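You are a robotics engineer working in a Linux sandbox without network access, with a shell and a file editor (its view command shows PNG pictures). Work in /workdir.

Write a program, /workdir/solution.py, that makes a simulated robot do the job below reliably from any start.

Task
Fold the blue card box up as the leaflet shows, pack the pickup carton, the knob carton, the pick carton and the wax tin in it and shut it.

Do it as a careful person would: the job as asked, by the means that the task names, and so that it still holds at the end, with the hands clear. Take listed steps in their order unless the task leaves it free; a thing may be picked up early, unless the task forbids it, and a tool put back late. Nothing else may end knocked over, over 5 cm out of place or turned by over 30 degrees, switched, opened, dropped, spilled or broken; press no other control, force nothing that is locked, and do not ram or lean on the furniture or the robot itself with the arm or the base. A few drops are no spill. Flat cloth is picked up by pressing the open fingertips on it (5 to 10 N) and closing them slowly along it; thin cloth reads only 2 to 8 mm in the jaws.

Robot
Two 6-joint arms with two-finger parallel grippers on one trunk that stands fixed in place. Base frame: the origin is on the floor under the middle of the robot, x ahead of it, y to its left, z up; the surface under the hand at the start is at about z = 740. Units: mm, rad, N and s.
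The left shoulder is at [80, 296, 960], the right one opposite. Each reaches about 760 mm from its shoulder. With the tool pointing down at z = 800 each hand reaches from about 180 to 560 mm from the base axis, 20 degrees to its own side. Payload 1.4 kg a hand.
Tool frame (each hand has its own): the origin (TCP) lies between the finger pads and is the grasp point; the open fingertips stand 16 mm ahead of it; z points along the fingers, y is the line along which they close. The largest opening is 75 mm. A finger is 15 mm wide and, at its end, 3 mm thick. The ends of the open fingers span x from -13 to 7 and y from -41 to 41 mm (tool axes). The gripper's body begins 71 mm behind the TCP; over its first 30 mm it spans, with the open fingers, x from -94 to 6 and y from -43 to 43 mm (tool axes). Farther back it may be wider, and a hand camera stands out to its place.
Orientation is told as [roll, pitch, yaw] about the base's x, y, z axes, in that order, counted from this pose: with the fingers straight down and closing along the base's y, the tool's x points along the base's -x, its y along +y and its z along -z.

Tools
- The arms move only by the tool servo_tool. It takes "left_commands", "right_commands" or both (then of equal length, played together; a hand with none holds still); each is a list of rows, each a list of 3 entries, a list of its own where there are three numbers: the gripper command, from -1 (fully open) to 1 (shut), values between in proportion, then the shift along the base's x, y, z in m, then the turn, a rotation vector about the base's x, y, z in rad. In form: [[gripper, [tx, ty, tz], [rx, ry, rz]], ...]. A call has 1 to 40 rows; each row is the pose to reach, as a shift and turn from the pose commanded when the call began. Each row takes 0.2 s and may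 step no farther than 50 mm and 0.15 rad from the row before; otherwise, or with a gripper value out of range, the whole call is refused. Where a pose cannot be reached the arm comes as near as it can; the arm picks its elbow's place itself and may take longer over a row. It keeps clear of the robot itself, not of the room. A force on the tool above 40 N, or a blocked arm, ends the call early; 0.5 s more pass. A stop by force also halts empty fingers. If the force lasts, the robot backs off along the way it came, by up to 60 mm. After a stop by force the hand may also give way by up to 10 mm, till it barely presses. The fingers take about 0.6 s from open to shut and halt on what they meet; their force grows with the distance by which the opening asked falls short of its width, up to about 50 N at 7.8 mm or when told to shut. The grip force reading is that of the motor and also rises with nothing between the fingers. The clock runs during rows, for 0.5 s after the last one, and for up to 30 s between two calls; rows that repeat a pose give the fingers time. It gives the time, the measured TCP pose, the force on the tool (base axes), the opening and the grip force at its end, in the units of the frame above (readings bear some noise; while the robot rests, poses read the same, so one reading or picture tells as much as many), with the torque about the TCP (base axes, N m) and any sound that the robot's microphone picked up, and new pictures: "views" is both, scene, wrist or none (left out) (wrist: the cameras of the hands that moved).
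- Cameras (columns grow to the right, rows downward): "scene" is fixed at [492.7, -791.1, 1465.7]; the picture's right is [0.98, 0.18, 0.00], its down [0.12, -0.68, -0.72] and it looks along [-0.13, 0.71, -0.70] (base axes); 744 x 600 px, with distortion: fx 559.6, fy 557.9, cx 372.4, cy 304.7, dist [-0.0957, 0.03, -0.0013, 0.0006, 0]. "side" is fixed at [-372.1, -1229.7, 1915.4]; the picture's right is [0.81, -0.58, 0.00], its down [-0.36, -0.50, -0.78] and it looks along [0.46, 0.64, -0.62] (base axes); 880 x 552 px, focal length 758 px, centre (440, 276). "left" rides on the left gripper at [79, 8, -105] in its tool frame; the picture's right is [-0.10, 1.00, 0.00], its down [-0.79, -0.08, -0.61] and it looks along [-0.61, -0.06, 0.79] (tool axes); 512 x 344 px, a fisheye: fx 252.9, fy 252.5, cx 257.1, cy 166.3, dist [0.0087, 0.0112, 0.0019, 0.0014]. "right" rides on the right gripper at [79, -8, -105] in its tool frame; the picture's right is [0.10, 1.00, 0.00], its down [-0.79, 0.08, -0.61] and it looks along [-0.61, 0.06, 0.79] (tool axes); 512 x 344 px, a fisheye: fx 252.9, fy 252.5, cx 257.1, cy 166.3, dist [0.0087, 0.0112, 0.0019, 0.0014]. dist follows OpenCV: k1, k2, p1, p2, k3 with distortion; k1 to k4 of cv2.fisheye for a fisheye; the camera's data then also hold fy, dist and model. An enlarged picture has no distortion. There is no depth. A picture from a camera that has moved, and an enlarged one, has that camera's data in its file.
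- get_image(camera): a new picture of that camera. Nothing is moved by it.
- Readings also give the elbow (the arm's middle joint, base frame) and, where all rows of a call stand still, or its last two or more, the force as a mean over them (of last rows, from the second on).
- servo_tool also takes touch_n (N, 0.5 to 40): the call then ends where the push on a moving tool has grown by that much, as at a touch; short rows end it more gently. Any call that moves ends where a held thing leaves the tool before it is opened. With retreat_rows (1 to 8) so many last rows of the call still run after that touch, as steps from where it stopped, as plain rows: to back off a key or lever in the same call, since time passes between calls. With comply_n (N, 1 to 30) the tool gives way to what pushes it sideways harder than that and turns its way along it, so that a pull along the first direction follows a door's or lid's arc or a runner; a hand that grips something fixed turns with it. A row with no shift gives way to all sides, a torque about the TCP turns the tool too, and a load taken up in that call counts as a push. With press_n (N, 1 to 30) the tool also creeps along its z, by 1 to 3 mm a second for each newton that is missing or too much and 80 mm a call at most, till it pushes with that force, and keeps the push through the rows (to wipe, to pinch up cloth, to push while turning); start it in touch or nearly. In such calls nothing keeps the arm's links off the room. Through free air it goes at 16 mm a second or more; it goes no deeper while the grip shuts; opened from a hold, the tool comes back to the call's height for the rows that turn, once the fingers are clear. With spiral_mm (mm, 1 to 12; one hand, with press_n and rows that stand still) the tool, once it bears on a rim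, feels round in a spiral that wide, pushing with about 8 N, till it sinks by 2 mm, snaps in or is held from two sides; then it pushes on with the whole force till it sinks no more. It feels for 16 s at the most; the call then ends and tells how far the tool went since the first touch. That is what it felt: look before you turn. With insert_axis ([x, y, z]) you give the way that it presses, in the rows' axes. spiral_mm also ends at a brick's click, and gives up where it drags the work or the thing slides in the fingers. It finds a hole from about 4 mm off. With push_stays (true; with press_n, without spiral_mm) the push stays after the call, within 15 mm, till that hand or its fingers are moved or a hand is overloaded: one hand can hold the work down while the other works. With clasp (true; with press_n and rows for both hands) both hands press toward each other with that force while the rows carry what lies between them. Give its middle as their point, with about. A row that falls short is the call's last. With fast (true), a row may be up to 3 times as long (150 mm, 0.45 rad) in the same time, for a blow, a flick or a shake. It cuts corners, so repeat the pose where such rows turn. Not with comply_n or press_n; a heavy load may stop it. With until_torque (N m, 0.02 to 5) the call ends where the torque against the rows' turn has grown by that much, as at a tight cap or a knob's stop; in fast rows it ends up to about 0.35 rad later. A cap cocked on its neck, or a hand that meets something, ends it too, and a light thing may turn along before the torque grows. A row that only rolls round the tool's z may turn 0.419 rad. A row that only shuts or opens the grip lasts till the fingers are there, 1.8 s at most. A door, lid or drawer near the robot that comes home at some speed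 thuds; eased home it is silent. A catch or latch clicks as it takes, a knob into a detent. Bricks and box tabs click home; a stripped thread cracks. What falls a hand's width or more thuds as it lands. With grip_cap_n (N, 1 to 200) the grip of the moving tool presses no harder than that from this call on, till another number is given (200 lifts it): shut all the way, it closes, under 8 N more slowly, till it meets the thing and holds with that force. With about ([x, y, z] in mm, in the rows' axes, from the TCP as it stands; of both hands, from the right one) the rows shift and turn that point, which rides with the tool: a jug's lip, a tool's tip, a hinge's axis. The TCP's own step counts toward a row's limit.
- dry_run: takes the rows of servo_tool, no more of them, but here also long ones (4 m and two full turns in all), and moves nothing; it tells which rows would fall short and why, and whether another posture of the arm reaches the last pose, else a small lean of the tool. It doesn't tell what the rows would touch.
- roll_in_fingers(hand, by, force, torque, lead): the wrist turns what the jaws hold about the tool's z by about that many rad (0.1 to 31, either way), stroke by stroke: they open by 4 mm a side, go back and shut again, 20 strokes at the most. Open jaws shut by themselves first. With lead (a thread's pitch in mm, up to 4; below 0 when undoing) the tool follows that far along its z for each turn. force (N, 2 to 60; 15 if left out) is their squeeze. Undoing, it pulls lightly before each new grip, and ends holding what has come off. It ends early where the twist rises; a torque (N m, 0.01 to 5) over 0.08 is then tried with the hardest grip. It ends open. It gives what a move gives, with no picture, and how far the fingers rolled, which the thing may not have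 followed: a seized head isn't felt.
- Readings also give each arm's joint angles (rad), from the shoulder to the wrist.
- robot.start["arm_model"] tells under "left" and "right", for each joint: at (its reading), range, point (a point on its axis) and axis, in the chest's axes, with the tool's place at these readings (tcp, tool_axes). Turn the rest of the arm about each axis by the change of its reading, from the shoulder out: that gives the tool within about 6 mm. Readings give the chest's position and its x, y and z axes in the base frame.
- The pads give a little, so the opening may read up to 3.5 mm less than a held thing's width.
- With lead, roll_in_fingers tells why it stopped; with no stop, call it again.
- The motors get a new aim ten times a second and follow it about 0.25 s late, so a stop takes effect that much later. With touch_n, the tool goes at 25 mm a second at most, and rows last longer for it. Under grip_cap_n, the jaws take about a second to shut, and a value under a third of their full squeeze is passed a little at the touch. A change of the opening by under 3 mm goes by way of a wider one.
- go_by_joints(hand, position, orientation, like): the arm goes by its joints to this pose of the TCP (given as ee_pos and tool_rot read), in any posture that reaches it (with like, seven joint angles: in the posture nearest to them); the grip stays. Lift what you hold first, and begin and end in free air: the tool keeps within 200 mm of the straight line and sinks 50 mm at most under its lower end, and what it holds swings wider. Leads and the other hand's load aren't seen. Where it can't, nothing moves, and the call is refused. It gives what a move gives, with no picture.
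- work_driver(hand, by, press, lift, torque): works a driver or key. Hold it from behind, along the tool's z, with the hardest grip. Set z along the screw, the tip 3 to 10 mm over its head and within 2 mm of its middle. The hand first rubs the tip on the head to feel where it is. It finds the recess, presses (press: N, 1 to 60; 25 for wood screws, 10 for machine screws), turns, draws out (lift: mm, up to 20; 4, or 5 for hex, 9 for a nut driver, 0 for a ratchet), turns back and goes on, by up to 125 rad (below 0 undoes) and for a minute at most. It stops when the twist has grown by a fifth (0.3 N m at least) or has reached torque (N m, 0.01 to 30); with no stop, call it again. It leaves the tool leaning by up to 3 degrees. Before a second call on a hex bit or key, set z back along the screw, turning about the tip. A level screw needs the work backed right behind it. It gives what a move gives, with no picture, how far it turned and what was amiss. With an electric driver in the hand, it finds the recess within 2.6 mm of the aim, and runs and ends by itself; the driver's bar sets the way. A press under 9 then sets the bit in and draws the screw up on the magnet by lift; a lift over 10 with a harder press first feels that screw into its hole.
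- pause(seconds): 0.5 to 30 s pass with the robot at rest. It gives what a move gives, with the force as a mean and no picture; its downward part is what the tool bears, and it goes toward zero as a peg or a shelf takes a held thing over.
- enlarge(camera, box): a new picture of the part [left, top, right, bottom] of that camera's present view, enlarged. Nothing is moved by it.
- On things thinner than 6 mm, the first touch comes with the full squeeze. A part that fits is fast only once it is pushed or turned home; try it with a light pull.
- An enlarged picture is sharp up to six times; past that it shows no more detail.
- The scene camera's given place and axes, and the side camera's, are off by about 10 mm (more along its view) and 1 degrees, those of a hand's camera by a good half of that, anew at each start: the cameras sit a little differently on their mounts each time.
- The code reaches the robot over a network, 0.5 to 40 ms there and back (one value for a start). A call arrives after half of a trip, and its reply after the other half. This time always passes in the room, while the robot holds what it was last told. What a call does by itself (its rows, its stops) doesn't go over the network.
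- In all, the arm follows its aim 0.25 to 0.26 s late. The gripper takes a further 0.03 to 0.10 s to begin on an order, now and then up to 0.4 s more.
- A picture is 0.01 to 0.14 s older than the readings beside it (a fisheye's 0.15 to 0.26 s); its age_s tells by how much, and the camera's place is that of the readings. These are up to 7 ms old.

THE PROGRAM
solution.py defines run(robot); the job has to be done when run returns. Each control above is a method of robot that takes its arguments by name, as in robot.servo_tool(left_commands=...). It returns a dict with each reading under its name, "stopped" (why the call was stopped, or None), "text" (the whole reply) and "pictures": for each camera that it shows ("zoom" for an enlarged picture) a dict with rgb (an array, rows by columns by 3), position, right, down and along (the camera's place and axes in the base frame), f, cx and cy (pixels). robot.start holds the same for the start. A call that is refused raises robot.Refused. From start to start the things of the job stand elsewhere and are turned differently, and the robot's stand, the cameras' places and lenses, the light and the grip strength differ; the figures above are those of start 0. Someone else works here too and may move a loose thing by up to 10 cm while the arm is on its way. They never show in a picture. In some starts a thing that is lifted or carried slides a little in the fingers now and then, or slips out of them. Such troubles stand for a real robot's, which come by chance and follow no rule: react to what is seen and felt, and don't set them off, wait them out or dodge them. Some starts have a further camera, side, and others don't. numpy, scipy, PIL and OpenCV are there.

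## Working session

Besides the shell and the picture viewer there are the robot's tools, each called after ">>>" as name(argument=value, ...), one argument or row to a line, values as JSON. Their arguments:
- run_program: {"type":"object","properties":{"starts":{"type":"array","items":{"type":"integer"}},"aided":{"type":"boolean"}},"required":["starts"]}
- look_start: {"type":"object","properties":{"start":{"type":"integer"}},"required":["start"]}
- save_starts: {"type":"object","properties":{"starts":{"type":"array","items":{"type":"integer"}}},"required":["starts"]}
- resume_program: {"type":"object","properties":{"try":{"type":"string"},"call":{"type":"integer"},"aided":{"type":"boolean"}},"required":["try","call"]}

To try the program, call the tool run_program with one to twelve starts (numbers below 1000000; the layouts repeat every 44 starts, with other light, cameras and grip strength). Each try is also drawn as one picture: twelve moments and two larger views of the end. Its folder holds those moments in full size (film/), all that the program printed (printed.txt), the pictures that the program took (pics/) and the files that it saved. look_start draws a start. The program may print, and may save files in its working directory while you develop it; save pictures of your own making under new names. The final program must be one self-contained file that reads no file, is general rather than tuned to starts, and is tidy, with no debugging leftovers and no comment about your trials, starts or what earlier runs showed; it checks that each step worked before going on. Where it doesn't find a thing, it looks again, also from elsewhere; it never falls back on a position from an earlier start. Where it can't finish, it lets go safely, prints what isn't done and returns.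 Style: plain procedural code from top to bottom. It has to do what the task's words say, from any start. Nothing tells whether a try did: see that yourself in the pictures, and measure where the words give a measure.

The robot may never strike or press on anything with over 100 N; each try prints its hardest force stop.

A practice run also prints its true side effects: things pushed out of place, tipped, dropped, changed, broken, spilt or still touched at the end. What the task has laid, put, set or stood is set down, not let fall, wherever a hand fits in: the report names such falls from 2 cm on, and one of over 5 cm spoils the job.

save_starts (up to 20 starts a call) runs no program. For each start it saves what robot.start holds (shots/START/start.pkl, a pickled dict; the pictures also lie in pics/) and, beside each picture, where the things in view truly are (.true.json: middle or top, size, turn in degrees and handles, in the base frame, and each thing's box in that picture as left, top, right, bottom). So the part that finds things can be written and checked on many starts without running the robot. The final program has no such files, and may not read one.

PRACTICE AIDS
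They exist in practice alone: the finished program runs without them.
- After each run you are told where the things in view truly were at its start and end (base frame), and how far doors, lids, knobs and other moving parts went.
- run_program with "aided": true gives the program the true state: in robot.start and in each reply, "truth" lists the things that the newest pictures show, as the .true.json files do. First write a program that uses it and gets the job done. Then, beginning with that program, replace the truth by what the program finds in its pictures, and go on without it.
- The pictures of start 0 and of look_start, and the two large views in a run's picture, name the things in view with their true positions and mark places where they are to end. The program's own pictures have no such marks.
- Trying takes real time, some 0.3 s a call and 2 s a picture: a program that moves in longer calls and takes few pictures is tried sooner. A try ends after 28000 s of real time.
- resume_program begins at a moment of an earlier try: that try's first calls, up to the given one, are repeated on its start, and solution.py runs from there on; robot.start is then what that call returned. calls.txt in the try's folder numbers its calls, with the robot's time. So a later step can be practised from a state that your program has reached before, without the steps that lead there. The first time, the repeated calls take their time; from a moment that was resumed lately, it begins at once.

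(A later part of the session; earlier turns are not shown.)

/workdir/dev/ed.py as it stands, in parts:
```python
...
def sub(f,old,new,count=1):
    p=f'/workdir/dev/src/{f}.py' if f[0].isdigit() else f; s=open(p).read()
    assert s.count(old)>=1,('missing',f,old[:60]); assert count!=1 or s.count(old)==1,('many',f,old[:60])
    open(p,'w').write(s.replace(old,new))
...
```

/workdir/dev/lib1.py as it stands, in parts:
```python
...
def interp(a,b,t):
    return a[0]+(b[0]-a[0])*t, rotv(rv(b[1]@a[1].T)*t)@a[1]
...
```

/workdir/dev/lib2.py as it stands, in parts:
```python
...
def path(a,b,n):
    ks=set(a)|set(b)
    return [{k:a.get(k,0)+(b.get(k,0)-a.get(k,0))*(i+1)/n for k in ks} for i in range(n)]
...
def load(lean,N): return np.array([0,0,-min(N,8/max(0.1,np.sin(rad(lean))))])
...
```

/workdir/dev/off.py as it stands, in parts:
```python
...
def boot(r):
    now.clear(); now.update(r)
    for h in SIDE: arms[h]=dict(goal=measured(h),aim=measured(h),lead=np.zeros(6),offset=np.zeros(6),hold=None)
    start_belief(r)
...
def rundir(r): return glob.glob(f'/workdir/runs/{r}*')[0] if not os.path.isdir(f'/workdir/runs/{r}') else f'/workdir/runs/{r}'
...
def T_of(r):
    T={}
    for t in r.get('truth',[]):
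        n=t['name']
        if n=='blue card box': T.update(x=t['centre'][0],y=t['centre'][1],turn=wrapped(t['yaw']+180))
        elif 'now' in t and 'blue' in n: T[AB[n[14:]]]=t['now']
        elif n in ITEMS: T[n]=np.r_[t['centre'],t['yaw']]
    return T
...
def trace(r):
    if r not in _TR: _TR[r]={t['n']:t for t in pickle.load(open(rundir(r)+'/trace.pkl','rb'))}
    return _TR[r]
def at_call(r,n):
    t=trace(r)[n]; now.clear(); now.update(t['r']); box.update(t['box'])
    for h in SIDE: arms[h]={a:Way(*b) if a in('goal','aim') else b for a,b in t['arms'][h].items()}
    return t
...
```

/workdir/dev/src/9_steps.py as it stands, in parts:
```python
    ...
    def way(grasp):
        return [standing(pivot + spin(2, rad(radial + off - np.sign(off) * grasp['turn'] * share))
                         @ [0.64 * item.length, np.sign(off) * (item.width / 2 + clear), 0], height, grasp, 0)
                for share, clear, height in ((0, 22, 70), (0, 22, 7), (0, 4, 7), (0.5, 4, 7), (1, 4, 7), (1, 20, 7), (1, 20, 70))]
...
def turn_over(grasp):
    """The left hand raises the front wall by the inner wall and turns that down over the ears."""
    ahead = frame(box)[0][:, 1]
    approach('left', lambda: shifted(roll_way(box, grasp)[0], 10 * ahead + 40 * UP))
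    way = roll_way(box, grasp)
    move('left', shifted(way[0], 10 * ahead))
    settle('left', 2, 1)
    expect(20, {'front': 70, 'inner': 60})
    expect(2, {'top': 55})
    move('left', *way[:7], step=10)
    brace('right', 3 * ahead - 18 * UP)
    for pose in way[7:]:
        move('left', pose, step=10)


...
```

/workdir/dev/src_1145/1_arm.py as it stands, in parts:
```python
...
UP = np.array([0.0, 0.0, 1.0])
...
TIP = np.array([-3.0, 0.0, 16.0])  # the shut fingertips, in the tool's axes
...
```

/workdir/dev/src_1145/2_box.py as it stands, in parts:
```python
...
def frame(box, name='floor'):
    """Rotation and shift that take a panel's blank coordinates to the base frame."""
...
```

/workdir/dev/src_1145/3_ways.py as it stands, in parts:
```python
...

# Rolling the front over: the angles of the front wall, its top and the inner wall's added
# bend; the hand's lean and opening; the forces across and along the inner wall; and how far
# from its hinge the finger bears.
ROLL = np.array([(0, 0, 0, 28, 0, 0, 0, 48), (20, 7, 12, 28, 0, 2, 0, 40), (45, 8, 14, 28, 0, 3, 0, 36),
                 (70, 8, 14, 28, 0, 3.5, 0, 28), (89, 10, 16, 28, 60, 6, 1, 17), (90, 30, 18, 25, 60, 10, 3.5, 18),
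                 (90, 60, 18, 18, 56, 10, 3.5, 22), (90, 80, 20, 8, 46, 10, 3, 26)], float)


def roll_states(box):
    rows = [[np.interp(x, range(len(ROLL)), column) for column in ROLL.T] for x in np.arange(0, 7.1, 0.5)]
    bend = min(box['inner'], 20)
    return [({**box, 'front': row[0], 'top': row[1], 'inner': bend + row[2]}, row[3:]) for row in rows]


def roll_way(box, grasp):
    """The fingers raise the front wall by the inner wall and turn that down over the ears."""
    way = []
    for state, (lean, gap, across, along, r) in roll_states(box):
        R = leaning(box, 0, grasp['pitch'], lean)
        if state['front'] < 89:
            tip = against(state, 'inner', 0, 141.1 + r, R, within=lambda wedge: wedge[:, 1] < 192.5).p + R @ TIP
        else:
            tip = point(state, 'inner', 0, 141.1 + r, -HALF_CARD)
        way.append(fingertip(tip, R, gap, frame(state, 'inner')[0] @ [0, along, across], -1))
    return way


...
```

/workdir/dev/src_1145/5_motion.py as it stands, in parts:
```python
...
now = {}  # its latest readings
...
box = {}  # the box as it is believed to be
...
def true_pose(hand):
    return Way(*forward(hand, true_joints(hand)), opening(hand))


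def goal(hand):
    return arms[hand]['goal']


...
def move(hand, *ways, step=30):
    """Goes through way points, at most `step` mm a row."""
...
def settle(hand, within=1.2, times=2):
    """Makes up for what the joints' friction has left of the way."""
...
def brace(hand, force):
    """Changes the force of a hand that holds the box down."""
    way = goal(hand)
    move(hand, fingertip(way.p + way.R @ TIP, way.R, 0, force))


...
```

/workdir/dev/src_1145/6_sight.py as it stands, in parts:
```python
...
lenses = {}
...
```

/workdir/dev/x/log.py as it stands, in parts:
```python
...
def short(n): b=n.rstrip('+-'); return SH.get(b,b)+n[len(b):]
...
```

>>> resume_program(
  try="106_start25",
  call=300,
  aided=true,
)

```text
start 25: the program ran to its end; ended at 694 s after 66 calls; force stops 0; side effects: none; picture: runs/107_start25/film.png
truly, at the start (base frame, mm): blue card box middle [476.0, 53.0, 741.0], turned 176.0 degrees; pickup carton middle [700.0, 235.0, 753.0], turned -63.0 degrees; blue card box inside top [476.0, 52.0, 743.0], turned 176.0 degrees; knob carton middle [596.0, 315.0, 752.0], turned -89.0 degrees; pick carton middle [525.0, 343.0, 749.0], turned -76.0 degrees; wax tin middle [351.0, 288.0, 749.0], turned 91.0 degrees; blue card box right back ear middle [340.0, -44.0, 741.0], turned to 0.0 degrees (shut 90.0, open 0.0); blue card box right side middle [348.0, 63.0, 741.0], turned to -0.0 degrees (shut 90.0, open 0.0); blue card box right lid wing middle [343.0, -151.0, 741.0], turned to 0.0 degrees (shut 90.0, open 0.0); new roller middle [438.0, 410.0, 758.0], turned -70.0 degrees; blue card box right front ear middle [357.0, 171.0, 741.0], turned to -0.0 degrees (shut 90.0, open 0.0); blue card box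 back wall middle [468.0, -54.0, 741.0], turned to 0.0 degrees (shut 90.0, open 0.0); crank middle [453.0, 535.0, 805.0], turned -90.0 degrees; blue card box inner wall middle [489.0, 221.0, 741.0], turned to 0.0 degrees (shut 90.0, open 0.0); blue card box lid middle [460.0, -157.0, 741.0], turned to 0.0 degrees (shut 90.0, open 0.0); red thumb nut middle [453.0, 570.0, 813.0], turned -90.0 degrees
truly, at the end (base frame, mm): blue card box middle [410.0, -124.0, 741.0], turned 170.0 degrees; pickup carton middle [700.0, 235.0, 753.0], turned -63.0 degrees; blue card box inside top [410.0, -126.0, 743.0], turned 170.0 degrees; knob carton middle [596.0, 315.0, 752.0], turned -89.0 degrees; pick carton middle [525.0, 343.0, 749.0], turned -76.0 degrees; wax tin middle [351.0, 288.0, 749.0], turned 91.0 degrees; blue card box back wall middle [391.0, -231.0, 741.0], turned to -0.0 degrees (shut 90.0, open 0.0); blue card box lid middle [372.0, -332.0, 741.0], turned to -0.0 degrees (shut 90.0, open 0.0); blue card box inner wall middle [426.0, -36.0, 798.0], turned to 77.5 degrees (shut 90.0, open 0.0); blue card box right back ear middle [275.0, -204.0, 768.0], turned to -35.6 degrees (shut 90.0, open 0.0); blue card box wall top middle [430.0, -12.0, 787.0], turned to 33.0 degrees (shut 90.0, open 0.0); blue card box right front ear middle [353.0, -33.0, 768.0], turned to 87.9 degrees (shut 90.0, open 0.0); blue card box front wall middle [428.0, -28.0, 763.0], turned to 52.1 degrees (shut 90.0, open 0.0); blue card box left back ear middle [510.0, -245.0, 769.0], turned to -39.9 degrees (shut 90.0, open 0.0); blue card box right lid wing middle [256.0, -314.0, 742.0], turned to 0.1 degrees (shut 90.0, open 0.0); blue card box right side middle [310.0, -106.0, 768.0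], turned to 90.7 degrees (shut 90.0, open 0.0)
truly, parts that move: blue card box right back ear turns from 90 (shut) to 0 (open) degrees: 0 at the start, -72.6 to 0.3 on the way, -35.6 at the end; blue card box right side turns from 90 (shut) to 0 (open) degrees: -0 at the start, -0 to 161.4 on the way, 90.7 at the end; blue card box right lid wing turns from 90 (shut) to 0 (open) degrees: 0 at the start, 0 to 0.2 on the way, 0.1 at the end; blue card box right front ear turns from 90 (shut) to 0 (open) degrees: -0 at the start, -72.4 to 159.9 on the way, 87.9 at the end; blue card box back wall turns from 90 (shut) to 0 (open) degrees: 0 at the start, -0.5 to 0.2 on the way, -0 at the end; blue card box inner wall turns from 90 (shut) to 0 (open) degrees: 0 at the start, -0.2 to 132.3 on the way, 77.5 at the end; blue card box lid turns from 90 (shut) to 0 (open) degrees: 0 at the start, -0.1 to 0.1 on the way, -0 at the end; blue card box lid flap turns from 90 (shut) to 0 (open) degrees: -0 at the start, -0 to -0 on the way, 0 at the end
FAILED in 3 enough
```

```bash
cd /workdir/dev; cat > t23.py <<'E'
exec(open('off.py').read())
boot(pickle.load(open('/workdir/shots/0/start.pkl','rb')))
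r=sys.argv[1]; d=rundir(r); lenses.update(pickle.load(open(f'{d}/lenses.pkl','rb')))
last={}
for n in range(int(sys.argv[2]),int(sys.argv[3])+1):
    if n not in trace(r): continue
    t=at_call(r,n); T=T_of(now); last.update(T)
    if 'left_commands' not in t['k']: continue
    h='left'; B={**box,**{k:last[k] for k in ('x','y','turn') if k in last}}
    ax,o=frame(B); ax0,o0=frame(box)
    g,m=goal(h),true_pose(h)
    tip=(m.p+m.R@TIP-o0)@ax0; side=m.R[:,1]@ax0*m.gap/2; side*=np.sign(side[1])
    print(n,'goal',((g.p+g.R@TIP-o0)@ax0).round(),f'g{g.gap:.0f}','F',(g.load[:3]@ax0).round(),'in',(tip-side).round(),'out',(tip+side)[1:].round(),f"gap {m.gap:.1f} ff {now[h+'_finger_force']:.1f}",'box',((o-o0)@ax0)[:2].round(),f"{B['turn']-box['turn']:.0f}",*[f'{short(k)}={T[k]:.0f}' for k in ('front','top','inner','front ear+','front ear-','side+','side-') if k in T])
E
python3 t23.py 107_start25 318 362
```

```text
320 goal [  0. 200.  44.] g0 F [0. 0. 0.] in [ -1. 200.  44.] out [200.  44.] gap 0.0 ff 42.5 box [12. -6.] -2 FW=0 WT=-0 IW=18 FE+=88 FE-=86 S+=92 S-=92
321 goal [  0. 200.  44.] g0 F [0. 0. 0.] in [ -1. 200.  44.] out [200.  44.] gap 0.0 ff 42.9 box [12. -6.] -2 FW=0 WT=-0 IW=18 FE+=88 FE-=86 S+=92 S-=92
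322 goal [ -0. 200.   4.] g0 F [0. 0. 0.] in [ -1. 200.   4.] out [200.   4.] gap 0.0 ff 42.6 box [10. -4.] -1 FW=0 WT=-0 IW=18 FE+=88 FE-=86 S+=92 S-=92
323 goal [-0. 96. 84.] g0 F [-0. -3. -1.] in [-1. 90. 89.] out [90. 89.] gap 0.0 ff 42.9 box [10. -4.] -1 FW=72 WT=8 IW=32 FE+=89 FE-=89 S+=92 S-=90
325 goal [ 0. 96. 73.] g30 F [-0. -4. -2.] in [-0. 69. 89.] out [95. 74.] gap 30.2 ff 0.0 box [10. -4.] -1 FW=87 WT=7 IW=30 FE+=90 FE-=90 S+=92 S-=90
326 goal [ 1. 97. 59.] g60 F [ 0. -5. -3.] in [-2. 55. 84.] out [107.  53.] gap 60.0 ff 0.4 box [10. -4.] -1 FW=90 WT=12 IW=39 FE+=90 FE-=90 S+=92 S-=90
327 goal [ 1. 93. 57.] g60 F [-0. -6. -5.] in [-2. 50. 78.] out [102.  48.] gap 59.8 ff 0.0 box [10. -4.] -1 FW=90 WT=16 IW=47 FE+=90 FE-=90 S+=92 S-=90
328 goal [ 1. 89. 55.] g60 F [ 0. -7. -8.] in [-2. 46. 70.] out [99. 42.] gap 59.8 ff 0.2 box [10. -4.] -1 FW=90 WT=24 IW=55 FE+=90 FE-=90 S+=92 S-=90
329 goal [ 1. 84. 52.] g58 F [ 0. -5. -9.] in [-2. 45. 56.] out [99. 34.] gap 58.1 ff 0.2 box [10. -4.] -1 FW=90 WT=31 IW=70 FE+=90 FE-=90 S+=92 S-=90
330 goal [ 0. 80. 47.] g56 F [ -0.  -2. -10.] in [-5. 51. 40.] out [104.  24.] gap 56.2 ff 1.1 box [10. -4.] -1 FW=87 WT=31 IW=100 FE+=90 FE-=89 S+=92 S-=90
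331 goal [ 0. 77. 44.] g51 F [  0.  -0. -11.] in [-6. 58. 31.] out [108.  21.] gap 51.4 ff 1.0 box [10. -4.] -1 FW=88 WT=30 IW=117 FE+=90 FE-=90 S+=92 S-=90
332 goal [ 0. 74. 40.] g46 F [ -0.   2. -10.] in [-7. 65. 20.] out [111.  16.] gap 46.6 ff 1.6 box [10. -4.] -1 FW=90 WT=28 IW=132 FE+=90 FE-=90 S+=92 S-=90
333 goal [ 0. 67. 26.] g32 F [ 0.  0. -9.] in [-10.  57.   6.] out [90.  7.] gap 32.4 ff 0.1 box [10. -4.] -1 FW=90 WT=25 IW=131 FE+=90 FE-=90 S+=92 S-=90
334 goal [ 0. 67. 18.] g32 F [  0.   0. -12.] in [-10.  57.   5.] out [89.  6.] gap 32.2 ff 0.0 box [10. -4.] -1 FW=90 WT=25 IW=131 FE+=90 FE-=90 S+=92 S-=90
337 goal [-0. 76. 17.] g14 F [ 0.  0. -2.] in [-6. 71.  8.] out [86.  8.] gap 15.4 ff 15.7 box [11. -3.] -1 FW=91 WT=42 IW=128 FE+=90 FE-=90 S+=92 S-=90
338 goal [-0. 76. 17.] g0 F [ 0.  0. -2.] in [-5. 76.  8.] out [84.  8.] gap 8.4 ff 55.9 box [12. -3.] -1 FW=91 WT=56 IW=123 FE+=90 FE-=90 S+=92 S-=90
339 goal [-0. 76. 17.] g8 F [ 0.  0. -2.] in [-6. 76.  8.] out [85.  8.] gap 8.9 ff 15.7 box [12. -3.] -1 FW=90 WT=58 IW=122 FE+=90 FE-=90 S+=92 S-=91
340 goal [-0. 79.  4.] g8 F [  0.   0. -24.] in [-7. 75.  1.] out [84.  1.] gap 8.9 ff 14.9 box [12. -3.] -1 FW=90 WT=59 IW=120 FE+=90 FE-=90 S+=92 S-=91
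341 goal [-0. 79.  4.] g11 F [  0.   0. -24.] in [-8. 75.  0.] out [86.  0.] gap 10.6 ff 0.3 box [12. -3.] -1 FW=90 WT=59 IW=120 FE+=90 FE-=90 S+=92 S-=91
342 goal [-0. 79.  4.] g0 F [  0.   0. -24.] in [-8. 76.  1.] out [84.  1.] gap 8.4 ff 56.2 box [12. -3.] -1 FW=90 WT=59 IW=120 FE+=90 FE-=90 S+=92 S-=91
343 goal [-0. 79.  4.] g7 F [  0.   0. -24.] in [-8. 76.  0.] out [85.  0.] gap 8.9 ff 13.5 box [12. -3.] -1 FW=90 WT=59 IW=120 FE+=90 FE-=90 S+=92 S-=91
345 goal [-0. 79.  4.] g12 F [  0.   0. -24.] in [-8. 76.  0.] out [88.  0.] gap 12.0 ff 0.3 box [12. -3.] -1 FW=90 WT=59 IW=120 FE+=90 FE-=90 S+=92 S-=91
347 goal [-0. 77.  4.] g12 F [0. 0. 0.] in [-3. 73.  7.] out [85.  7.] gap 12.0 ff 1.9 box [15. -2.] -1 FW=90 WT=56 IW=120 FE+=90 FE-=90 S+=92 S-=91
348 goal [-0. 76. 17.] g14 F [ 0.  0. -2.] in [-3. 72.  8.] out [88.  8.] gap 16.8 ff 1.2 box [15.  1.] -1 FW=90 WT=50 IW=121 FE+=90 FE-=90 S+=92 S-=91
352 goal [-0. 76. 17.] g14 F [ 0.  0. -2.] in [-1. 74.  8.] out [89.  8.] gap 14.4 ff 2.4 box [16.  0.] -1 FW=90 WT=50 IW=124 FE+=90 FE-=90 S+=92 S-=91
353 goal [-0. 76. 17.] g0 F [ 0.  0. -2.] in [-2. 78.  8.] out [86.  8.] gap 8.4 ff 55.5 box [15. -2.] -1 FW=91 WT=57 IW=123 FE+=90 FE-=90 S+=92 S-=91
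354 goal [-0. 76. 17.] g8 F [ 0.  0. -2.] in [-2. 77.  8.] out [86.  8.] gap 8.9 ff 16.1 box [15. -2.] -1 FW=90 WT=58 IW=121 FE+=90 FE-=90 S+=92 S-=91
355 goal [-0. 79.  4.] g8 F [  0.   0. -24.] in [-5. 77.  0.] out [86.  1.] gap 8.9 ff 15.4 box [15. -2.] -1 FW=90 WT=59 IW=120 FE+=90 FE-=90 S+=92 S-=91
356 goal [-0. 79.  4.] g11 F [  0.   0. -24.] in [-4. 77.  1.] out [88.  1.] gap 11.5 ff 0.7 box [15. -2.] -1 FW=90 WT=60 IW=120 FE+=90 FE-=90 S+=92 S-=91
357 goal [-0. 79.  4.] g0 F [  0.   0. -24.] in [-4. 77.  1.] out [85.  1.] gap 8.4 ff 56.3 box [16. -2.] -1 FW=90 WT=60 IW=120 FE+=90 FE-=90 S+=92 S-=91
358 goal [-0. 79.  4.] g7 F [  0.   0. -24.] in [-5. 78.  0.] out [86.  0.] gap 8.6 ff 13.4 box [16. -2.] -1 FW=90 WT=60 IW=120 FE+=90 FE-=90 S+=92 S-=91
360 goal [-0. 79.  4.] g12 F [  0.   0. -24.] in [-4. 77.  1.] out [89.  1.] gap 11.8 ff 0.2 box [16. -2.] -1 FW=90 WT=60 IW=120 FE+=90 FE-=90 S+=92 S-=91
362 goal [-0. 77.  4.] g12 F [0. 0. 0.] in [-0. 72.  7.] out [84.  7.] gap 12.0 ff 1.8 box [18. -3.] -1 FW=90 WT=56 IW=120 FE+=90 FE-=90 S+=92 S-=91
```

```bash
cd /workdir/dev; ls /workdir/runs | tail -40 | tr '\n' ' '; cat > t24.py <<'E'
exec(open('off.py').read())
boot(pickle.load(open('/workdir/shots/0/start.pkl','rb')))
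for r in sys.argv[1:]:
  d=rundir(r)
  if not os.path.exists(d+'/trace.pkl'): continue
  try: tr=trace(r)
  except Exception: continue
  out=[]; on=False; last={}
  for n in sorted(tr):
    t=tr[n]; T=T_of(t['r']); last.update(T)
    if 'top' not in T or 'inner' not in T or 'left_commands' not in t['k']: continue
    if last.get('front',0)>60 and not on: on=True; out.append(f"S{last.get('side+',0):.1f}/{last.get('side-',0):.1f} E{last.get('front ear+',0):.0f}/{last.get('front ear-',0):.0f} pre{pre:.0f}:")
    if not on: pre=T['inner']
    if on and len(out)<13: out.append(f"{T.get('front',0):.0f},{T['top']:.0f},{T['inner']:.0f}")
  if out: print(r,' '.join(out))
E
python3 t24.py $(ls /workdir/runs | tail -70)
```

```text
095_start3 095_start5 096_start4 096_start46 096_start47 096_start6 097_start17 097_start18 097_start3 097_start6 098_start18 098_start3 098_start4 098_start9 099_start11 099_start18 099_start3 099_start8 100_start3 100_start47 101_start3 101_start47 102_start10 102_start13 102_start18 102_start8 103_start12 103_start15 103_start3 103_start5 104_start20 104_start21 104_start22 104_start23 105_start23 106_start24 106_start25 106_start26 106_start27 107_start25 091_start0 S80.0/85.5 E85/87 pre14: 72,7,25 87,6,24 91,12,32 91,18,38 92,30,40 91,35,46 91,31,64 91,28,80 91,28,90 89,25,113 89,25,113 90,24,119
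091_start10 S73.2/88.7 E84/88 pre15: 70,7,28 85,6,26 90,10,34 91,15,41 91,20,48 91,20,54 91,19,62 91,18,67 91,16,73 91,17,85 92,17,88 91,18,88
091_start5 S81.6/89.4 E86/90 pre15: 72,7,26 88,6,24 90,12,34 91,17,40 91,27,44 91,41,46 91,42,57 90,38,78 90,37,88 90,24,124 89,28,112 89,29,112
092_start10 S88.2/91.9 E88/89 pre15: 73,7,26 88,6,24 90,12,34 90,18,40 90,29,43 90,44,44 88,70,47 87,87,47 89,97,52 89,97,58 89,97,58 90,70,108
094_start10 S89.9/90.8 E0/0 pre86: 90,92,87 90,92,87 90,92,87 90,92,87 90,92,87 90,92,87 90,92,87 90,92,87 90,92,87 90,92,87 90,92,87 90,92,87
095_start0 S88.0/94.3 E88/94 pre14: 73,7,25 89,6,23 90,13,34 91,20,39 91,32,40 90,50,41 90,53,41 88,88,48 89,97,51 89,97,57 89,97,57 89,71,103
095_start3 S85.9/89.4 E88/89 pre15: 74,7,26 88,6,24 90,13,35 90,20,40 90,33,42 90,50,42 89,75,42 88,90,44 88,93,59 89,96,58 89,96,58 89,72,100
095_start5 S94.3/91.9 E94/89 pre15: 75,7,25 89,6,24 91,13,35 91,20,41 91,33,43 91,50,44 90,68,46 88,96,46 89,98,51 89,97,57 89,97,57 90,70,106
096_start4 S88.8/90.4 E88/89 pre14: 74,7,24 90,6,23 90,14,36 90,23,40 90,40,40 90,59,40 86,84,39 88,95,43 89,97,50 89,97,60 89,97,60 90,70,109
096_start46 S91.9/91.9 E94/89 pre14: 72,7,26 88,6,24 91,13,35 91,20,39 91,36,39 91,56,40 90,70,42 88,92,45 89,92,60 89,97,61 89,97,61 90,70,107
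096_start47 S84.7/87.5 E87/88 pre14: 75,7,24 89,6,23 90,13,34 90,22,38 91,36,39 90,58,38 90,77,39 88,90,42 88,88,61 89,96,58 89,96,58 90,70,107
096_start6 S88.9/85.6 E88/87 pre10: 71,9,26 86,8,24 90,14,33 90,19,38 90,32,39 90,48,40 90,69,40 88,90,42 88,89,53 89,97,58 89,97,58 90,70,107
102_start10 S90.4/94.3 E89/94 pre14: 73,7,25 88,6,24 90,12,33 91,20,39 91,34,40 90,55,40 90,68,43 88,97,42 88,97,46 89,97,57 89,97,57 90,71,104
102_start13 S85.4/89.1 E87/88 pre14: 71,8,26 85,6,24 90,11,31 90,16,38 90,26,42 90,39,45 87,64,48 86,77,51 88,95,53 89,97,56 89,97,58 90,70,106
102_start18 S84.8/87.7 E87/88 pre14: 73,7,25 88,6,24 90,12,34 90,20,40 91,33,41 90,51,41 90,69,42 88,89,45 88,87,61 89,96,59 89,96,59 90,70,107
102_start8 S87.8/88.3 E88/88 pre14: 73,7,25 88,6,24 90,14,35 90,21,40 90,35,41 90,54,42 87,80,41 88,89,46 88,90,64 89,96,59 89,96,59 90,71,104
103_start12 S91.9/86.2 E89/88 pre14: 74,7,25 87,6,24 90,12,33 90,18,40 90,29,42 90,45,44 89,69,45 88,88,46 89,97,51 89,97,58 89,97,58 90,70,104
103_start15 S83.0/91.7 E87/90 pre14: 75,7,25 89,6,24 91,13,34 91,21,37 91,36,37 91,56,37 91,63,43 88,92,44 89,97,50 89,97,56 89,97,56 89,74,98
103_start3 S86.4/91.6 E88/89 pre16: 73,7,27 89,6,26 90,13,39 90,20,43 90,34,45 90,52,45 90,73,46 88,88,49 89,97,54 89,97,57 89,97,58 89,97,57
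103_start5 S85.7/91.5 E88/89 pre14: 76,6,24 90,5,23 90,14,36 90,23,40 90,36,40 91,55,41 90,76,41 88,97,41 88,97,48 89,97,60 89,97,60 90,79,100
105_start23 S89.6/84.4 E89/87 pre15: 74,7,26 88,6,25 90,12,34 90,17,40 91,28,43 90,43,44 90,59,48 88,84,51 89,96,53 89,97,59 89,92,67 89,77,86
107_start25 S91.9/90.1 E89/89 pre18: 72,8,32 87,7,30 90,12,39 90,16,47 90,24,55 90,31,70 87,31,100 88,30,117 90,28,132 90,25,131 90,25,131 91,42,128
```

```bash
cd /workdir/dev; cat > /tmp/e.py <<'E'
exec(open('ed.py').read())
sub('3_ways',"""(20, 7, 12, 28, 0, 2, 0, 40), (45, 8, 14, 28, 0, 3, 0, 36),
                 (70, 8, 14, 28, 0, 3.5, 0, 28), (89, 10, 16, 28, 60, 6, 1, 17), (90, 30, 18, 25, 60, 10, 3.5, 18),
                 (90, 60, 18, 18, 56, 10, 3.5, 22), (90, 80, 20, 8, 46, 10, 3, 26)], float)""",
"""(20, 7, 12, 28, 0, 2, 0, 38), (45, 8, 14, 28, 0, 3, 0, 27),
                 (70, 8, 14, 28, 0, 3.5, 0, 15), (89, 10, 16, 28, 60, 6, 1, 9), (90, 30, 18, 25, 60, 11, 3.5, 11),
                 (90, 60, 18, 18, 56, 11, 3.5, 16), (90, 80, 20, 8, 46, 10, 3, 23)], float)""")
E
python3 /tmp/e.py; python3 build.py log two stop=4 from=106_start25:3; sed -n '/^def lift/,/^def fold(/p' src/9_steps.py
```

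```text
resume at call 300
def lift(name, hand, grasp):
    """Raises a flat panel a little: one finger on its hinge, the other against its edge, they roll inward."""
    width = PANELS[name].width
    steps = PINCH[max(0, int((width - 5 + 3.4 * len(PINCH) - 75) / 3.4 + 1)):]
    gap, out, lean, level = width - 5 + 3.4 * len(steps), width + 10, -2.6, 0.0

    def outer_at(up, down=0.0, bearing=0):
        return across_hinge(box, name, grasp, out, up + level, lean, gap, 1, (0, -down), bearing)

    def inner_at(out, up, lean, gap, force=(0, 0)):
        return across_hinge(box, name, grasp, out, up + level, lean, gap, -1, force)

    def true_lean():
        along = true_pose(hand).R[:, 2] @ hinge(box, name)[1]
        return deg(np.arctan2(along[1], -along[2]))
    approach(hand, lambda: outer_at(45))
    move(hand, outer_at(6))
    settle(hand)
    move(hand, outer_at(-5), outer_at(-1.5, 11), step=4)
    level += true_pose(hand).p[2] - goal(hand).p[2] - 1
    move(hand, outer_at(-1.5, 16), step=4)
    level += true_pose(hand).p[2] - goal(hand).p[2]
    both_down = true_lean() + deg(3 / gap)
    expect_slide(3)
    expect(8, {name: box[name] + 5})
    for count, (rise, bearing) in enumerate(steps + steps[-1:]):
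        if count == len(steps) and now[hand + '_finger_force'] > 6.5:
            break
        gap, out = gap - (3.4 if count < len(steps) else 3.1), max(out - 2.2, width)
        if rise:
            lean += np.clip(both_down - deg(3 / gap) + rise - true_lean(), -0.5, 1.2)
        move(hand, outer_at(-1.5, 16, bearing))
    pivot, top = width - opening(hand) - 3, LIFT_ROLL + 3 * (name in ('inner', 'flap'))
    way = []
    for angle in np.linspace(lean, top, 12):
        down = bearable(angle, 20)
        way.append(inner_at(pivot + 3 * cos(angle), 1.5 + 3 * sin(angle), angle, gap,
                            (-np.clip(10.3 - down * sin(angle), 0, 3), -down)))
    move(hand, *way, step=4)
    wait(2)
    expect(8, {name: 17 if now[hand + '_finger_force'] > 4 else 5})
    eased, gap = inner_at(pivot, 1.5, top, gap + 13, (0, -5)), min(75, width + 16)
    move(hand, eased, inner_at(pivot - 2, 9, top, gap), step=5)
    move(hand, inner_at(pivot - 5, 55, top, gap))
    look(hand)


def plan_crease(state, name, over):
    """The plan for a lift, rated also by how well the panel can then be folded there."""
    best = plan_lift(state, name)
    if over and best.score > 0:
        return best._replace(score=min(best.score, plan_fold({**state, name: 17}, name, over).score + 2))
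    return best


def crease(name, over, station, least=9):
    """Lifts a flat panel until a finger can get under its edge."""
    def once(tilt, least):
        inspect(name)
        if box[name] >= least:
            return
        best = make_room(lambda state: plan_crease(state, name, over), station)
        stand_aside(best)
        lift(name, best.hand, {**best.grasp, 'pitch': best.grasp['pitch'] * tilt})
        inspect(name)
    for tilt in (1, -1, 0, 2, 1, -1, 0):
        persist(once, tilt, least, tries=4)
    if box[name] < 7:
        raise Failure(f'the {name} does not come off the table')


def overbend(hand, name, grasp, over):
    """Pushes an upright panel on to `over` degrees, harder wherever it stalls."""
    origin, axes = hinge(box, name)

    def reached():
        pose = true_pose(hand)
        _, out, up = (pose.p + pose.R @ (TIP + [0, grasp['flip'] * pose.gap / 2, 0]) - origin) @ axes
        up -= 8 * abs(sin(grasp['pitch']))
        return wrapped(deg(np.arctan2(up, out) + HALF_CARD / np.hypot(out, up)) - 90) + 90
    angle, added = np.clip(reached(), 80, over), 0.0
    for _ in range(16):
        aim = min(angle + 14, over + 2)
        move(hand, on_face(box, name, grasp, aim, 0.8, added, (aim - angle) / 2), step=8)
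        before, angle = angle, max(reached(), 80)
        if angle > over - 3 or added > 14:
            return
        if angle - before < 0.4 * (aim - before):
            added += 1.7 if 'side' in name and angle > 125 else 0.8


def bend(name, over, station):
    """One hand holds the box down while the other bends a panel to `over` degrees."""
    best = make_room(lambda state: plan_fold(state, name, over), station)
    hand, holder, ear = best.hand, OTHER[best.hand], 'ear' in name
    (u, v), R = best.hold
    hold_down(holder, u, v, R, 14 if ear else 18)
    approach(hand, lambda: fold_way(box, name, best.grasp, over)[0][0])
    before, swing, _, after = fold_way(box, name, best.grasp, over)
    if not ear:
        brace(holder, goal(holder).load[:3] + 2.5 * hinge(box, name)[1][:, 1])
    move(hand, *before)
    settle(hand, 1.5)
    expect(15, {name: 0.62 * (over - 9)})
    if ear:
        expect(5, {PANELS[name].parent: box[PANELS[name].parent]})
        move(hand, *swing, step=12)
        settle(hand, 0, 3)
    else:
        expect(15, {other: -20 for other in carried_by([name]) if 'ear' in other})  # the card under them bends the ears outward
        move(hand, *swing, step=7)
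        overbend(hand, name, best.grasp, over)
    wait(3.5)
    move(hand, *after, step=15)
    let_go(holder)
    look(hand)
    inspect(name)


def fold(name, least, over, most, station):
```

>>> resume_program(
  try="106_start25",
  call=300,
  aided=true,
)

```text
start 25: the program ran to its end; ended at 691 s after 63 calls; force stops 0; side effects: none; picture: runs/108_start25/film.png
truly, at the start (base frame, mm): blue card box middle [476.0, 53.0, 741.0], turned 176.0 degrees; pickup carton middle [700.0, 235.0, 753.0], turned -63.0 degrees; blue card box inside top [476.0, 52.0, 743.0], turned 176.0 degrees; knob carton middle [596.0, 315.0, 752.0], turned -89.0 degrees; pick carton middle [525.0, 343.0, 749.0], turned -76.0 degrees; wax tin middle [351.0, 288.0, 749.0], turned 91.0 degrees; blue card box right back ear middle [340.0, -44.0, 741.0], turned to 0.0 degrees (shut 90.0, open 0.0); blue card box right side middle [348.0, 63.0, 741.0], turned to -0.0 degrees (shut 90.0, open 0.0); blue card box right lid wing middle [343.0, -151.0, 741.0], turned to 0.0 degrees (shut 90.0, open 0.0); new roller middle [438.0, 410.0, 758.0], turned -70.0 degrees; blue card box right front ear middle [357.0, 171.0, 741.0], turned to -0.0 degrees (shut 90.0, open 0.0); blue card box back wall middle [468.0, -54.0, 741.0], turned to 0.0 degrees (shut 90.0, open 0.0); crank middle [453.0, 535.0, 805.0], turned -90.0 degrees; blue card box inner wall middle [489.0, 221.0, 741.0], turned to 0.0 degrees (shut 90.0, open 0.0); blue card box lid middle [460.0, -157.0, 741.0], turned to 0.0 degrees (shut 90.0, open 0.0); red thumb nut middle [453.0, 570.0, 813.0], turned -90.0 degrees
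truly, at the end (base frame, mm): blue card box middle [403.0, -121.0, 742.0], turned 170.0 degrees; pickup carton middle [700.0, 235.0, 753.0], turned -63.0 degrees; blue card box inside top [402.0, -123.0, 743.0], turned 170.0 degrees; knob carton middle [596.0, 315.0, 752.0], turned -89.0 degrees; pick carton middle [525.0, 343.0, 749.0], turned -76.0 degrees; wax tin middle [351.0, 288.0, 749.0], turned 91.0 degrees; blue card box back wall middle [384.0, -227.0, 742.0], turned to -0.0 degrees (shut 90.0, open 0.0); blue card box lid middle [365.0, -329.0, 741.0], turned to 0.0 degrees (shut 90.0, open 0.0); blue card box inner wall middle [419.0, -33.0, 797.0], turned to 80.6 degrees (shut 90.0, open 0.0); blue card box wall top middle [423.0, -8.0, 787.0], turned to 32.8 degrees (shut 90.0, open 0.0); blue card box right front ear middle [346.0, -30.0, 767.0], turned to 88.5 degrees (shut 90.0, open 0.0); blue card box right back ear middle [269.0, -200.0, 768.0], turned to -35.6 degrees (shut 90.0, open 0.0); blue card box left back ear middle [503.0, -241.0, 769.0], turned to -39.9 degrees (shut 90.0, open 0.0); blue card box front wall middle [420.0, -24.0, 763.0], turned to 52.2 degrees (shut 90.0, open 0.0); blue card box right lid wing middle [249.0, -311.0, 742.0], turned to 0.1 degrees (shut 90.0, open 0.0); blue card box left lid wing middle [480.0, -353.0, 742.0], turned to 0.1 degrees (shut 90.0, open 0.0)
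truly, parts that move: blue card box right back ear turns from 90 (shut) to 0 (open) degrees: 0 at the start, -35.7 to 0 on the way, -35.6 at the end; blue card box right side turns from 90 (shut) to 0 (open) degrees: -0 at the start, -0 to 92 on the way, 91.5 at the end; blue card box right lid wing turns from 90 (shut) to 0 (open) degrees: 0 at the start, 0 to 0.1 on the way, 0.1 at the end; blue card box right front ear turns from 90 (shut) to 0 (open) degrees: -0 at the start, -0 to 90.2 on the way, 88.5 at the end; blue card box back wall turns from 90 (shut) to 0 (open) degrees: 0 at the start, -0.5 to 0.1 on the way, -0 at the end; blue card box inner wall turns from 90 (shut) to 0 (open) degrees: 0 at the start, 0 to 137.3 on the way, 80.6 at the end; blue card box lid turns from 90 (shut) to 0 (open) degrees: 0 at the start, -0.1 to 0.1 on the way, 0 at the end; blue card box front wall turns from 90 (shut) to 0 (open) degrees: -0 at the start, -0 to 90.7 on the way, 52.2 at the end
FAILED in 3 enough
```

```bash
cd /workdir/dev; python3 t23.py 108_start25 322 362
```

```text
322 goal [ -0. 200.   4.] g0 F [0. 0. 0.] in [ -5. 200.   2.] out [200.   2.] gap 0.0 ff 42.6 box [ 9. -5.] -2 FW=0 WT=-0 IW=18 FE+=88 FE-=87 S+=92 S-=92
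323 goal [ -0. 200.   4.] g0 F [0. 0. 0.] in [  3. 199.   5.] out [199.   5.] gap 0.0 ff 43.0 box [ 9. -5.] -2 FW=0 WT=-0 IW=18 FE+=88 FE-=87 S+=92 S-=92
324 goal [ -0. 100.  72.] g0 F [ 0. -3. -1.] in [ 5. 94. 83.] out [94. 83.] gap 0.0 ff 43.2 box [ 9. -5.] -2 FW=52 WT=14 IW=62 FE+=89 FE-=88 S+=92 S-=91
326 goal [  0. 102.  64.] g30 F [ 0. -4. -2.] in [ 5. 76. 84.] out [102.  69.] gap 30.2 ff 0.2 box [10. -5.] -2 FW=66 WT=12 IW=63 FE+=89 FE-=89 S+=92 S-=91
327 goal [  1. 103.  53.] g60 F [-0. -5. -3.] in [ 4. 61. 81.] out [112.  50.] gap 60.0 ff 0.8 box [10. -5.] -2 FW=76 WT=12 IW=64 FE+=89 FE-=89 S+=92 S-=91
328 goal [ 1. 99. 53.] g60 F [ 0. -7. -6.] in [ 4. 50. 74.] out [101.  44.] gap 60.0 ff 0.7 box [10. -5.] -2 FW=83 WT=12 IW=70 FE+=89 FE-=89 S+=92 S-=91
329 goal [ 1. 96. 52.] g60 F [ 0. -8. -9.] in [ 3. 43. 67.] out [96. 39.] gap 60.0 ff 0.4 box [ 9. -4.] -2 FW=88 WT=12 IW=76 FE+=90 FE-=90 S+=92 S-=91
330 goal [ 1. 91. 51.] g58 F [  0.  -5. -10.] in [ 3. 50. 52.] out [104.  30.] gap 58.3 ff 0.3 box [ 9. -4.] -2 FW=82 WT=12 IW=104 FE+=89 FE-=89 S+=92 S-=91
331 goal [ 0. 86. 48.] g56 F [  0.  -2. -11.] in [ 1. 54. 46.] out [108.  28.] gap 56.9 ff 2.1 box [ 9. -4.] -2 FW=80 WT=11 IW=113 FE+=89 FE-=89 S+=92 S-=91
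332 goal [ 0. 81. 45.] g51 F [ -0.  -0. -11.] in [ 1. 54. 45.] out [104.  34.] gap 51.1 ff 1.4 box [10. -4.] -2 FW=80 WT=11 IW=114 FE+=89 FE-=89 S+=92 S-=91
333 goal [ 0. 77. 42.] g46 F [ -0.   2. -10.] in [ 2. 56. 45.] out [102.  39.] gap 46.3 ff 1.4 box [10. -4.] -2 FW=80 WT=10 IW=114 FE+=89 FE-=89 S+=92 S-=91
334 goal [ 0. 67. 26.] g32 F [ 0.  0. -9.] in [-6. 52.  6.] out [84.  7.] gap 32.2 ff 1.7 box [10. -4.] -2 FW=90 WT=9 IW=137 FE+=90 FE-=90 S+=92 S-=91
335 goal [ 0. 67. 18.] g32 F [  0.   0. -12.] in [-6. 51.  5.] out [83.  5.] gap 32.2 ff 2.0 box [10. -4.] -2 FW=90 WT=9 IW=137 FE+=90 FE-=90 S+=92 S-=91
338 goal [ 0. 76. 17.] g14 F [ 0.  0. -2.] in [-4. 66.  8.] out [88.  8.] gap 22.1 ff 47.0 box [ 8. -1.] -2 FW=91 WT=23 IW=137 FE+=90 FE-=90 S+=92 S-=91
339 goal [ 0. 76. 17.] g0 F [ 0.  0. -2.] in [-4. 77.  8.] out [86.  8.] gap 8.4 ff 55.6 box [ 8. -3.] -2 FW=91 WT=55 IW=124 FE+=90 FE-=90 S+=92 S-=91
340 goal [ 0. 76. 17.] g8 F [ 0.  0. -2.] in [-4. 77.  8.] out [86.  8.] gap 9.1 ff 11.8 box [ 8. -3.] -2 FW=91 WT=57 IW=122 FE+=90 FE-=90 S+=92 S-=91
341 goal [ 0. 79.  4.] g8 F [  0.   0. -24.] in [-8. 77. -0.] out [86. -0.] gap 9.1 ff 10.9 box [ 8. -3.] -2 FW=90 WT=59 IW=120 FE+=90 FE-=90 S+=92 S-=91
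342 goal [ 0. 79.  4.] g11 F [  0.   0. -24.] in [-8. 77.  0.] out [88.  0.] gap 11.5 ff 0.3 box [ 8. -2.] -2 FW=90 WT=59 IW=120 FE+=90 FE-=90 S+=92 S-=91
343 goal [ 0. 79.  4.] g0 F [  0.   0. -24.] in [-7. 77.  1.] out [85.  1.] gap 8.4 ff 56.0 box [ 8. -2.] -2 FW=90 WT=59 IW=121 FE+=90 FE-=90 S+=92 S-=91
344 goal [ 0. 79.  4.] g7 F [  0.   0. -24.] in [-7. 76.  1.] out [85.  1.] gap 8.9 ff 13.3 box [ 8. -2.] -2 FW=90 WT=59 IW=120 FE+=90 FE-=90 S+=92 S-=91
346 goal [ 0. 79.  4.] g12 F [  0.   0. -24.] in [-7. 77.  1.] out [89.  1.] gap 11.8 ff 0.3 box [ 9. -1.] -2 FW=90 WT=59 IW=120 FE+=90 FE-=90 S+=92 S-=91
348 goal [ 0. 77.  4.] g12 F [0. 0. 0.] in [-2. 73.  7.] out [85.  7.] gap 12.0 ff 1.8 box [11. -2.] -2 FW=90 WT=55 IW=121 FE+=90 FE-=90 S+=92 S-=91
349 goal [ 0. 76. 17.] g14 F [ 0.  0. -2.] in [-0. 71. 10.] out [88. 10.] gap 17.3 ff 1.8 box [11.  0.] -2 FW=90 WT=48 IW=122 FE+=90 FE-=90 S+=92 S-=91
350 goal [ 0. 76. 17.] g0 F [ 0.  0. -2.] in [-1. 76.  9.] out [84.  9.] gap 8.4 ff 46.8 box [10. -4.] -2 FW=91 WT=57 IW=123 FE+=90 FE-=90 S+=92 S-=91
351 goal [ 0. 76. 17.] g8 F [ 0.  0. -2.] in [-2. 76.  9.] out [85.  9.] gap 8.9 ff 14.2 box [10. -4.] -2 FW=90 WT=58 IW=121 FE+=90 FE-=90 S+=92 S-=92
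352 goal [ 0. 79.  4.] g8 F [  0.   0. -24.] in [-4. 76.  1.] out [84.  1.] gap 8.9 ff 14.6 box [10. -4.] -2 FW=90 WT=60 IW=120 FE+=90 FE-=90 S+=92 S-=92
353 goal [ 0. 79.  4.] g11 F [  0.   0. -24.] in [-4. 75.  1.] out [86.  1.] gap 11.0 ff 0.7 box [10. -4.] -2 FW=90 WT=60 IW=120 FE+=90 FE-=90 S+=92 S-=92
354 goal [ 0. 79.  4.] g0 F [  0.   0. -24.] in [-4. 76.  1.] out [84.  1.] gap 8.4 ff 55.6 box [10. -4.] -2 FW=90 WT=60 IW=120 FE+=90 FE-=90 S+=92 S-=92
355 goal [ 0. 79.  4.] g7 F [  0.   0. -24.] in [-4. 76.  1.] out [84.  1.] gap 8.9 ff 13.9 box [10. -4.] -2 FW=90 WT=60 IW=120 FE+=90 FE-=90 S+=92 S-=92
357 goal [ 0. 79.  4.] g12 F [  0.   0. -24.] in [-4. 76.  1.] out [88.  1.] gap 12.0 ff 0.7 box [11. -3.] -2 FW=90 WT=60 IW=120 FE+=90 FE-=90 S+=92 S-=92
359 goal [ 0. 77.  4.] g12 F [0. 0. 0.] in [-1. 72.  7.] out [84.  7.] gap 12.2 ff 2.3 box [12. -3.] -2 FW=90 WT=55 IW=121 FE+=90 FE-=90 S+=92 S-=92
360 goal [ 0. 77.  4.] g75 F [0. 0. 0.] in [ 2. 39.  8.] out [114.   8.] gap 74.9 ff 0.2 box [12.  1.] -2 FW=58 WT=33 IW=81 FE+=89 FE-=89 S+=92 S-=92
361 goal [ 0. 77. 79.] g75 F [0. 0. 0.] in [-0. 42. 78.] out [117.  79.] gap 74.9 ff 0.0 box [13. -1.] -2 FW=52 WT=33 IW=81 FE+=88 FE-=88 S-=92
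362 goal [-51. 105. 147.] g75 F [0. 0. 0.] in [-51.  68. 146.] out [143. 146.] gap 74.9 ff 0.0 box [13. -1.] -2 FW=52 WT=33 IW=81 FE-=88
```

```bash
cd /workdir/dev; cat > /tmp/e.py <<'E'
exec(open('ed.py').read())
s=open('src/3_ways.py').read()
a=s.index('# Rolling the front over'); b=s.index('def roll_way')
s=s[:a]+'''# Rolling the front over: the angles of the front wall, its top and the inner wall's added
# bend; the hand's lean and opening; the forces across and along the inner wall; and how far
# from its hinge the finger bears. The finger raises the wall, lets it spring back and takes
# it anew close to the hinge, for only from there is the top's crease sure to give first.
ROLL = np.array([(0, 0, 0, 28, 0, 0, 0, 48), (20, 7, 12, 28, 0, 2, 0, 40), (45, 8, 14, 28, 0, 3, 0, 36),
                 (70, 8, 14, 28, 0, 3.5, 0, 30), (84, 8, 12, 28, 0, 3.5, 0, 29), (46, 0, 0, 28, 0, 0, 0, 28),
                 (46, 0, 0, 28, 60, 0, 0, 11), (70, 2, 1, 28, 60, 1.5, 0, 11), (89, 8, 5, 28, 60, 6, 1, 11),
                 (90, 30, 12, 25, 60, 12, 4, 11), (90, 60, 14, 18, 56, 12, 4, 15), (90, 80, 18, 8, 46, 10, 3, 23)], float)


def roll_states(box):
    rows = [[np.interp(x, range(len(ROLL)), column) for column in ROLL.T] for x in np.arange(2 * len(ROLL) - 1) / 2]
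    bend = min(box['inner'], 20)
    return [({**box, 'front': row[0], 'top': row[1], 'inner': bend + row[2]}, row[3:]) for row in rows]


'''+s[b:]
open('src/3_ways.py','w').write(s)
sub('9_steps',"""    move('left', *way[:7], step=10)
    brace('right', 3 * ahead - 18 * UP)
    for pose in way[7:]:""","""    move('left', *way[:9], step=10)
    move('left', *way[9:13], step=10)
    settle('left', 2, 1)
    brace('right', 5 * ahead - 18 * UP)
    for pose in way[13:]:""")
E
python3 /tmp/e.py; python3 build.py log two stop=4 from=106_start25:3
```

```text
resume at call 300
```

>>> resume_program(
  try="106_start25",
  call=300,
  aided=true,
)

```text
start 25: the program ran to its end; ended at 666 s after 47 calls; force stops 0; side effects: order box inner is still touched; picture: runs/109_start25/film.png
truly, at the start (base frame, mm): blue card box middle [476.0, 53.0, 741.0], turned 176.0 degrees; pickup carton middle [700.0, 235.0, 753.0], turned -63.0 degrees; blue card box inside top [476.0, 52.0, 743.0], turned 176.0 degrees; knob carton middle [596.0, 315.0, 752.0], turned -89.0 degrees; pick carton middle [525.0, 343.0, 749.0], turned -76.0 degrees; wax tin middle [351.0, 288.0, 749.0], turned 91.0 degrees; blue card box right back ear middle [340.0, -44.0, 741.0], turned to 0.0 degrees (shut 90.0, open 0.0); blue card box right side middle [348.0, 63.0, 741.0], turned to -0.0 degrees (shut 90.0, open 0.0); blue card box right lid wing middle [343.0, -151.0, 741.0], turned to 0.0 degrees (shut 90.0, open 0.0); new roller middle [438.0, 410.0, 758.0], turned -70.0 degrees; blue card box right front ear middle [357.0, 171.0, 741.0], turned to -0.0 degrees (shut 90.0, open 0.0); blue card box back wall middle [468.0, -54.0, 741.0], turned to 0.0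 degrees (shut 90.0, open 0.0); crank middle [453.0, 535.0, 805.0], turned -90.0 degrees; blue card box inner wall middle [489.0, 221.0, 741.0], turned to 0.0 degrees (shut 90.0, open 0.0); blue card box lid middle [460.0, -157.0, 741.0], turned to 0.0 degrees (shut 90.0, open 0.0); red thumb nut middle [453.0, 570.0, 813.0], turned -90.0 degrees
truly, at the end (base frame, mm): blue card box middle [400.0, -128.0, 741.0], turned 170.0 degrees; pickup carton middle [700.0, 235.0, 753.0], turned -63.0 degrees; blue card box inside top [400.0, -130.0, 743.0], turned 170.0 degrees; knob carton middle [596.0, 315.0, 752.0], turned -89.0 degrees; pick carton middle [525.0, 343.0, 749.0], turned -76.0 degrees; wax tin middle [351.0, 288.0, 749.0], turned 91.0 degrees; blue card box inner wall middle [414.0, -54.0, 813.0], turned to 22.2 degrees (shut 90.0, open 0.0); blue card box wall top middle [417.0, -32.0, 794.0], turned to 49.7 degrees (shut 90.0, open 0.0); blue card box front wall middle [416.0, -39.0, 767.0], turned to 69.8 degrees (shut 90.0, open 0.0); blue card box right front ear middle [344.0, -38.0, 767.0], turned to 88.9 degrees (shut 90.0, open 0.0); blue card box left front ear middle [484.0, -63.0, 767.0], turned to 89.0 degrees (shut 90.0, open 0.0); blue card box back wall middle [382.0, -235.0, 741.0], turned to -0.0 degrees (shut 90.0, open 0.0); blue card box right side middle [301.0, -111.0, 768.0], turned to 91.2 degrees (shut 90.0, open 0.0); blue card box left side middle [500.0, -146.0, 768.0], turned to 91.4 degrees (shut 90.0, open 0.0); blue card box right back ear middle [266.0, -208.0, 768.0], turned to -35.7 degrees (shut 90.0, open 0.0); blue card box left back ear middle [501.0, -248.0, 768.0], turned to -40.0 degrees (shut 90.0, open 0.0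)
truly, parts that move: blue card box right back ear turns from 90 (shut) to 0 (open) degrees: 0 at the start, -35.7 to 0 on the way, -35.7 at the end; blue card box right side turns from 90 (shut) to 0 (open) degrees: -0 at the start, -0 to 92 on the way, 91.2 at the end; blue card box right lid wing turns from 90 (shut) to 0 (open) degrees: 0 at the start, 0 to 0.1 on the way, 0.1 at the end; blue card box right front ear turns from 90 (shut) to 0 (open) degrees: -0 at the start, -0 to 108.8 on the way, 88.9 at the end; blue card box back wall turns from 90 (shut) to 0 (open) degrees: 0 at the start, 0 to 0.1 on the way, -0 at the end; blue card box inner wall turns from 90 (shut) to 0 (open) degrees: 0 at the start, 0 to 33.8 on the way, 22.2 at the end; blue card box lid turns from 90 (shut) to 0 (open) degrees: 0 at the start, -0.1 to 0 on the way, -0 at the end; blue card box front wall turns from 90 (shut) to 0 (open) degrees: -0 at the start, -0 to 91.2 on the way, 69.8 at the end
FAILED in 3 enough
```

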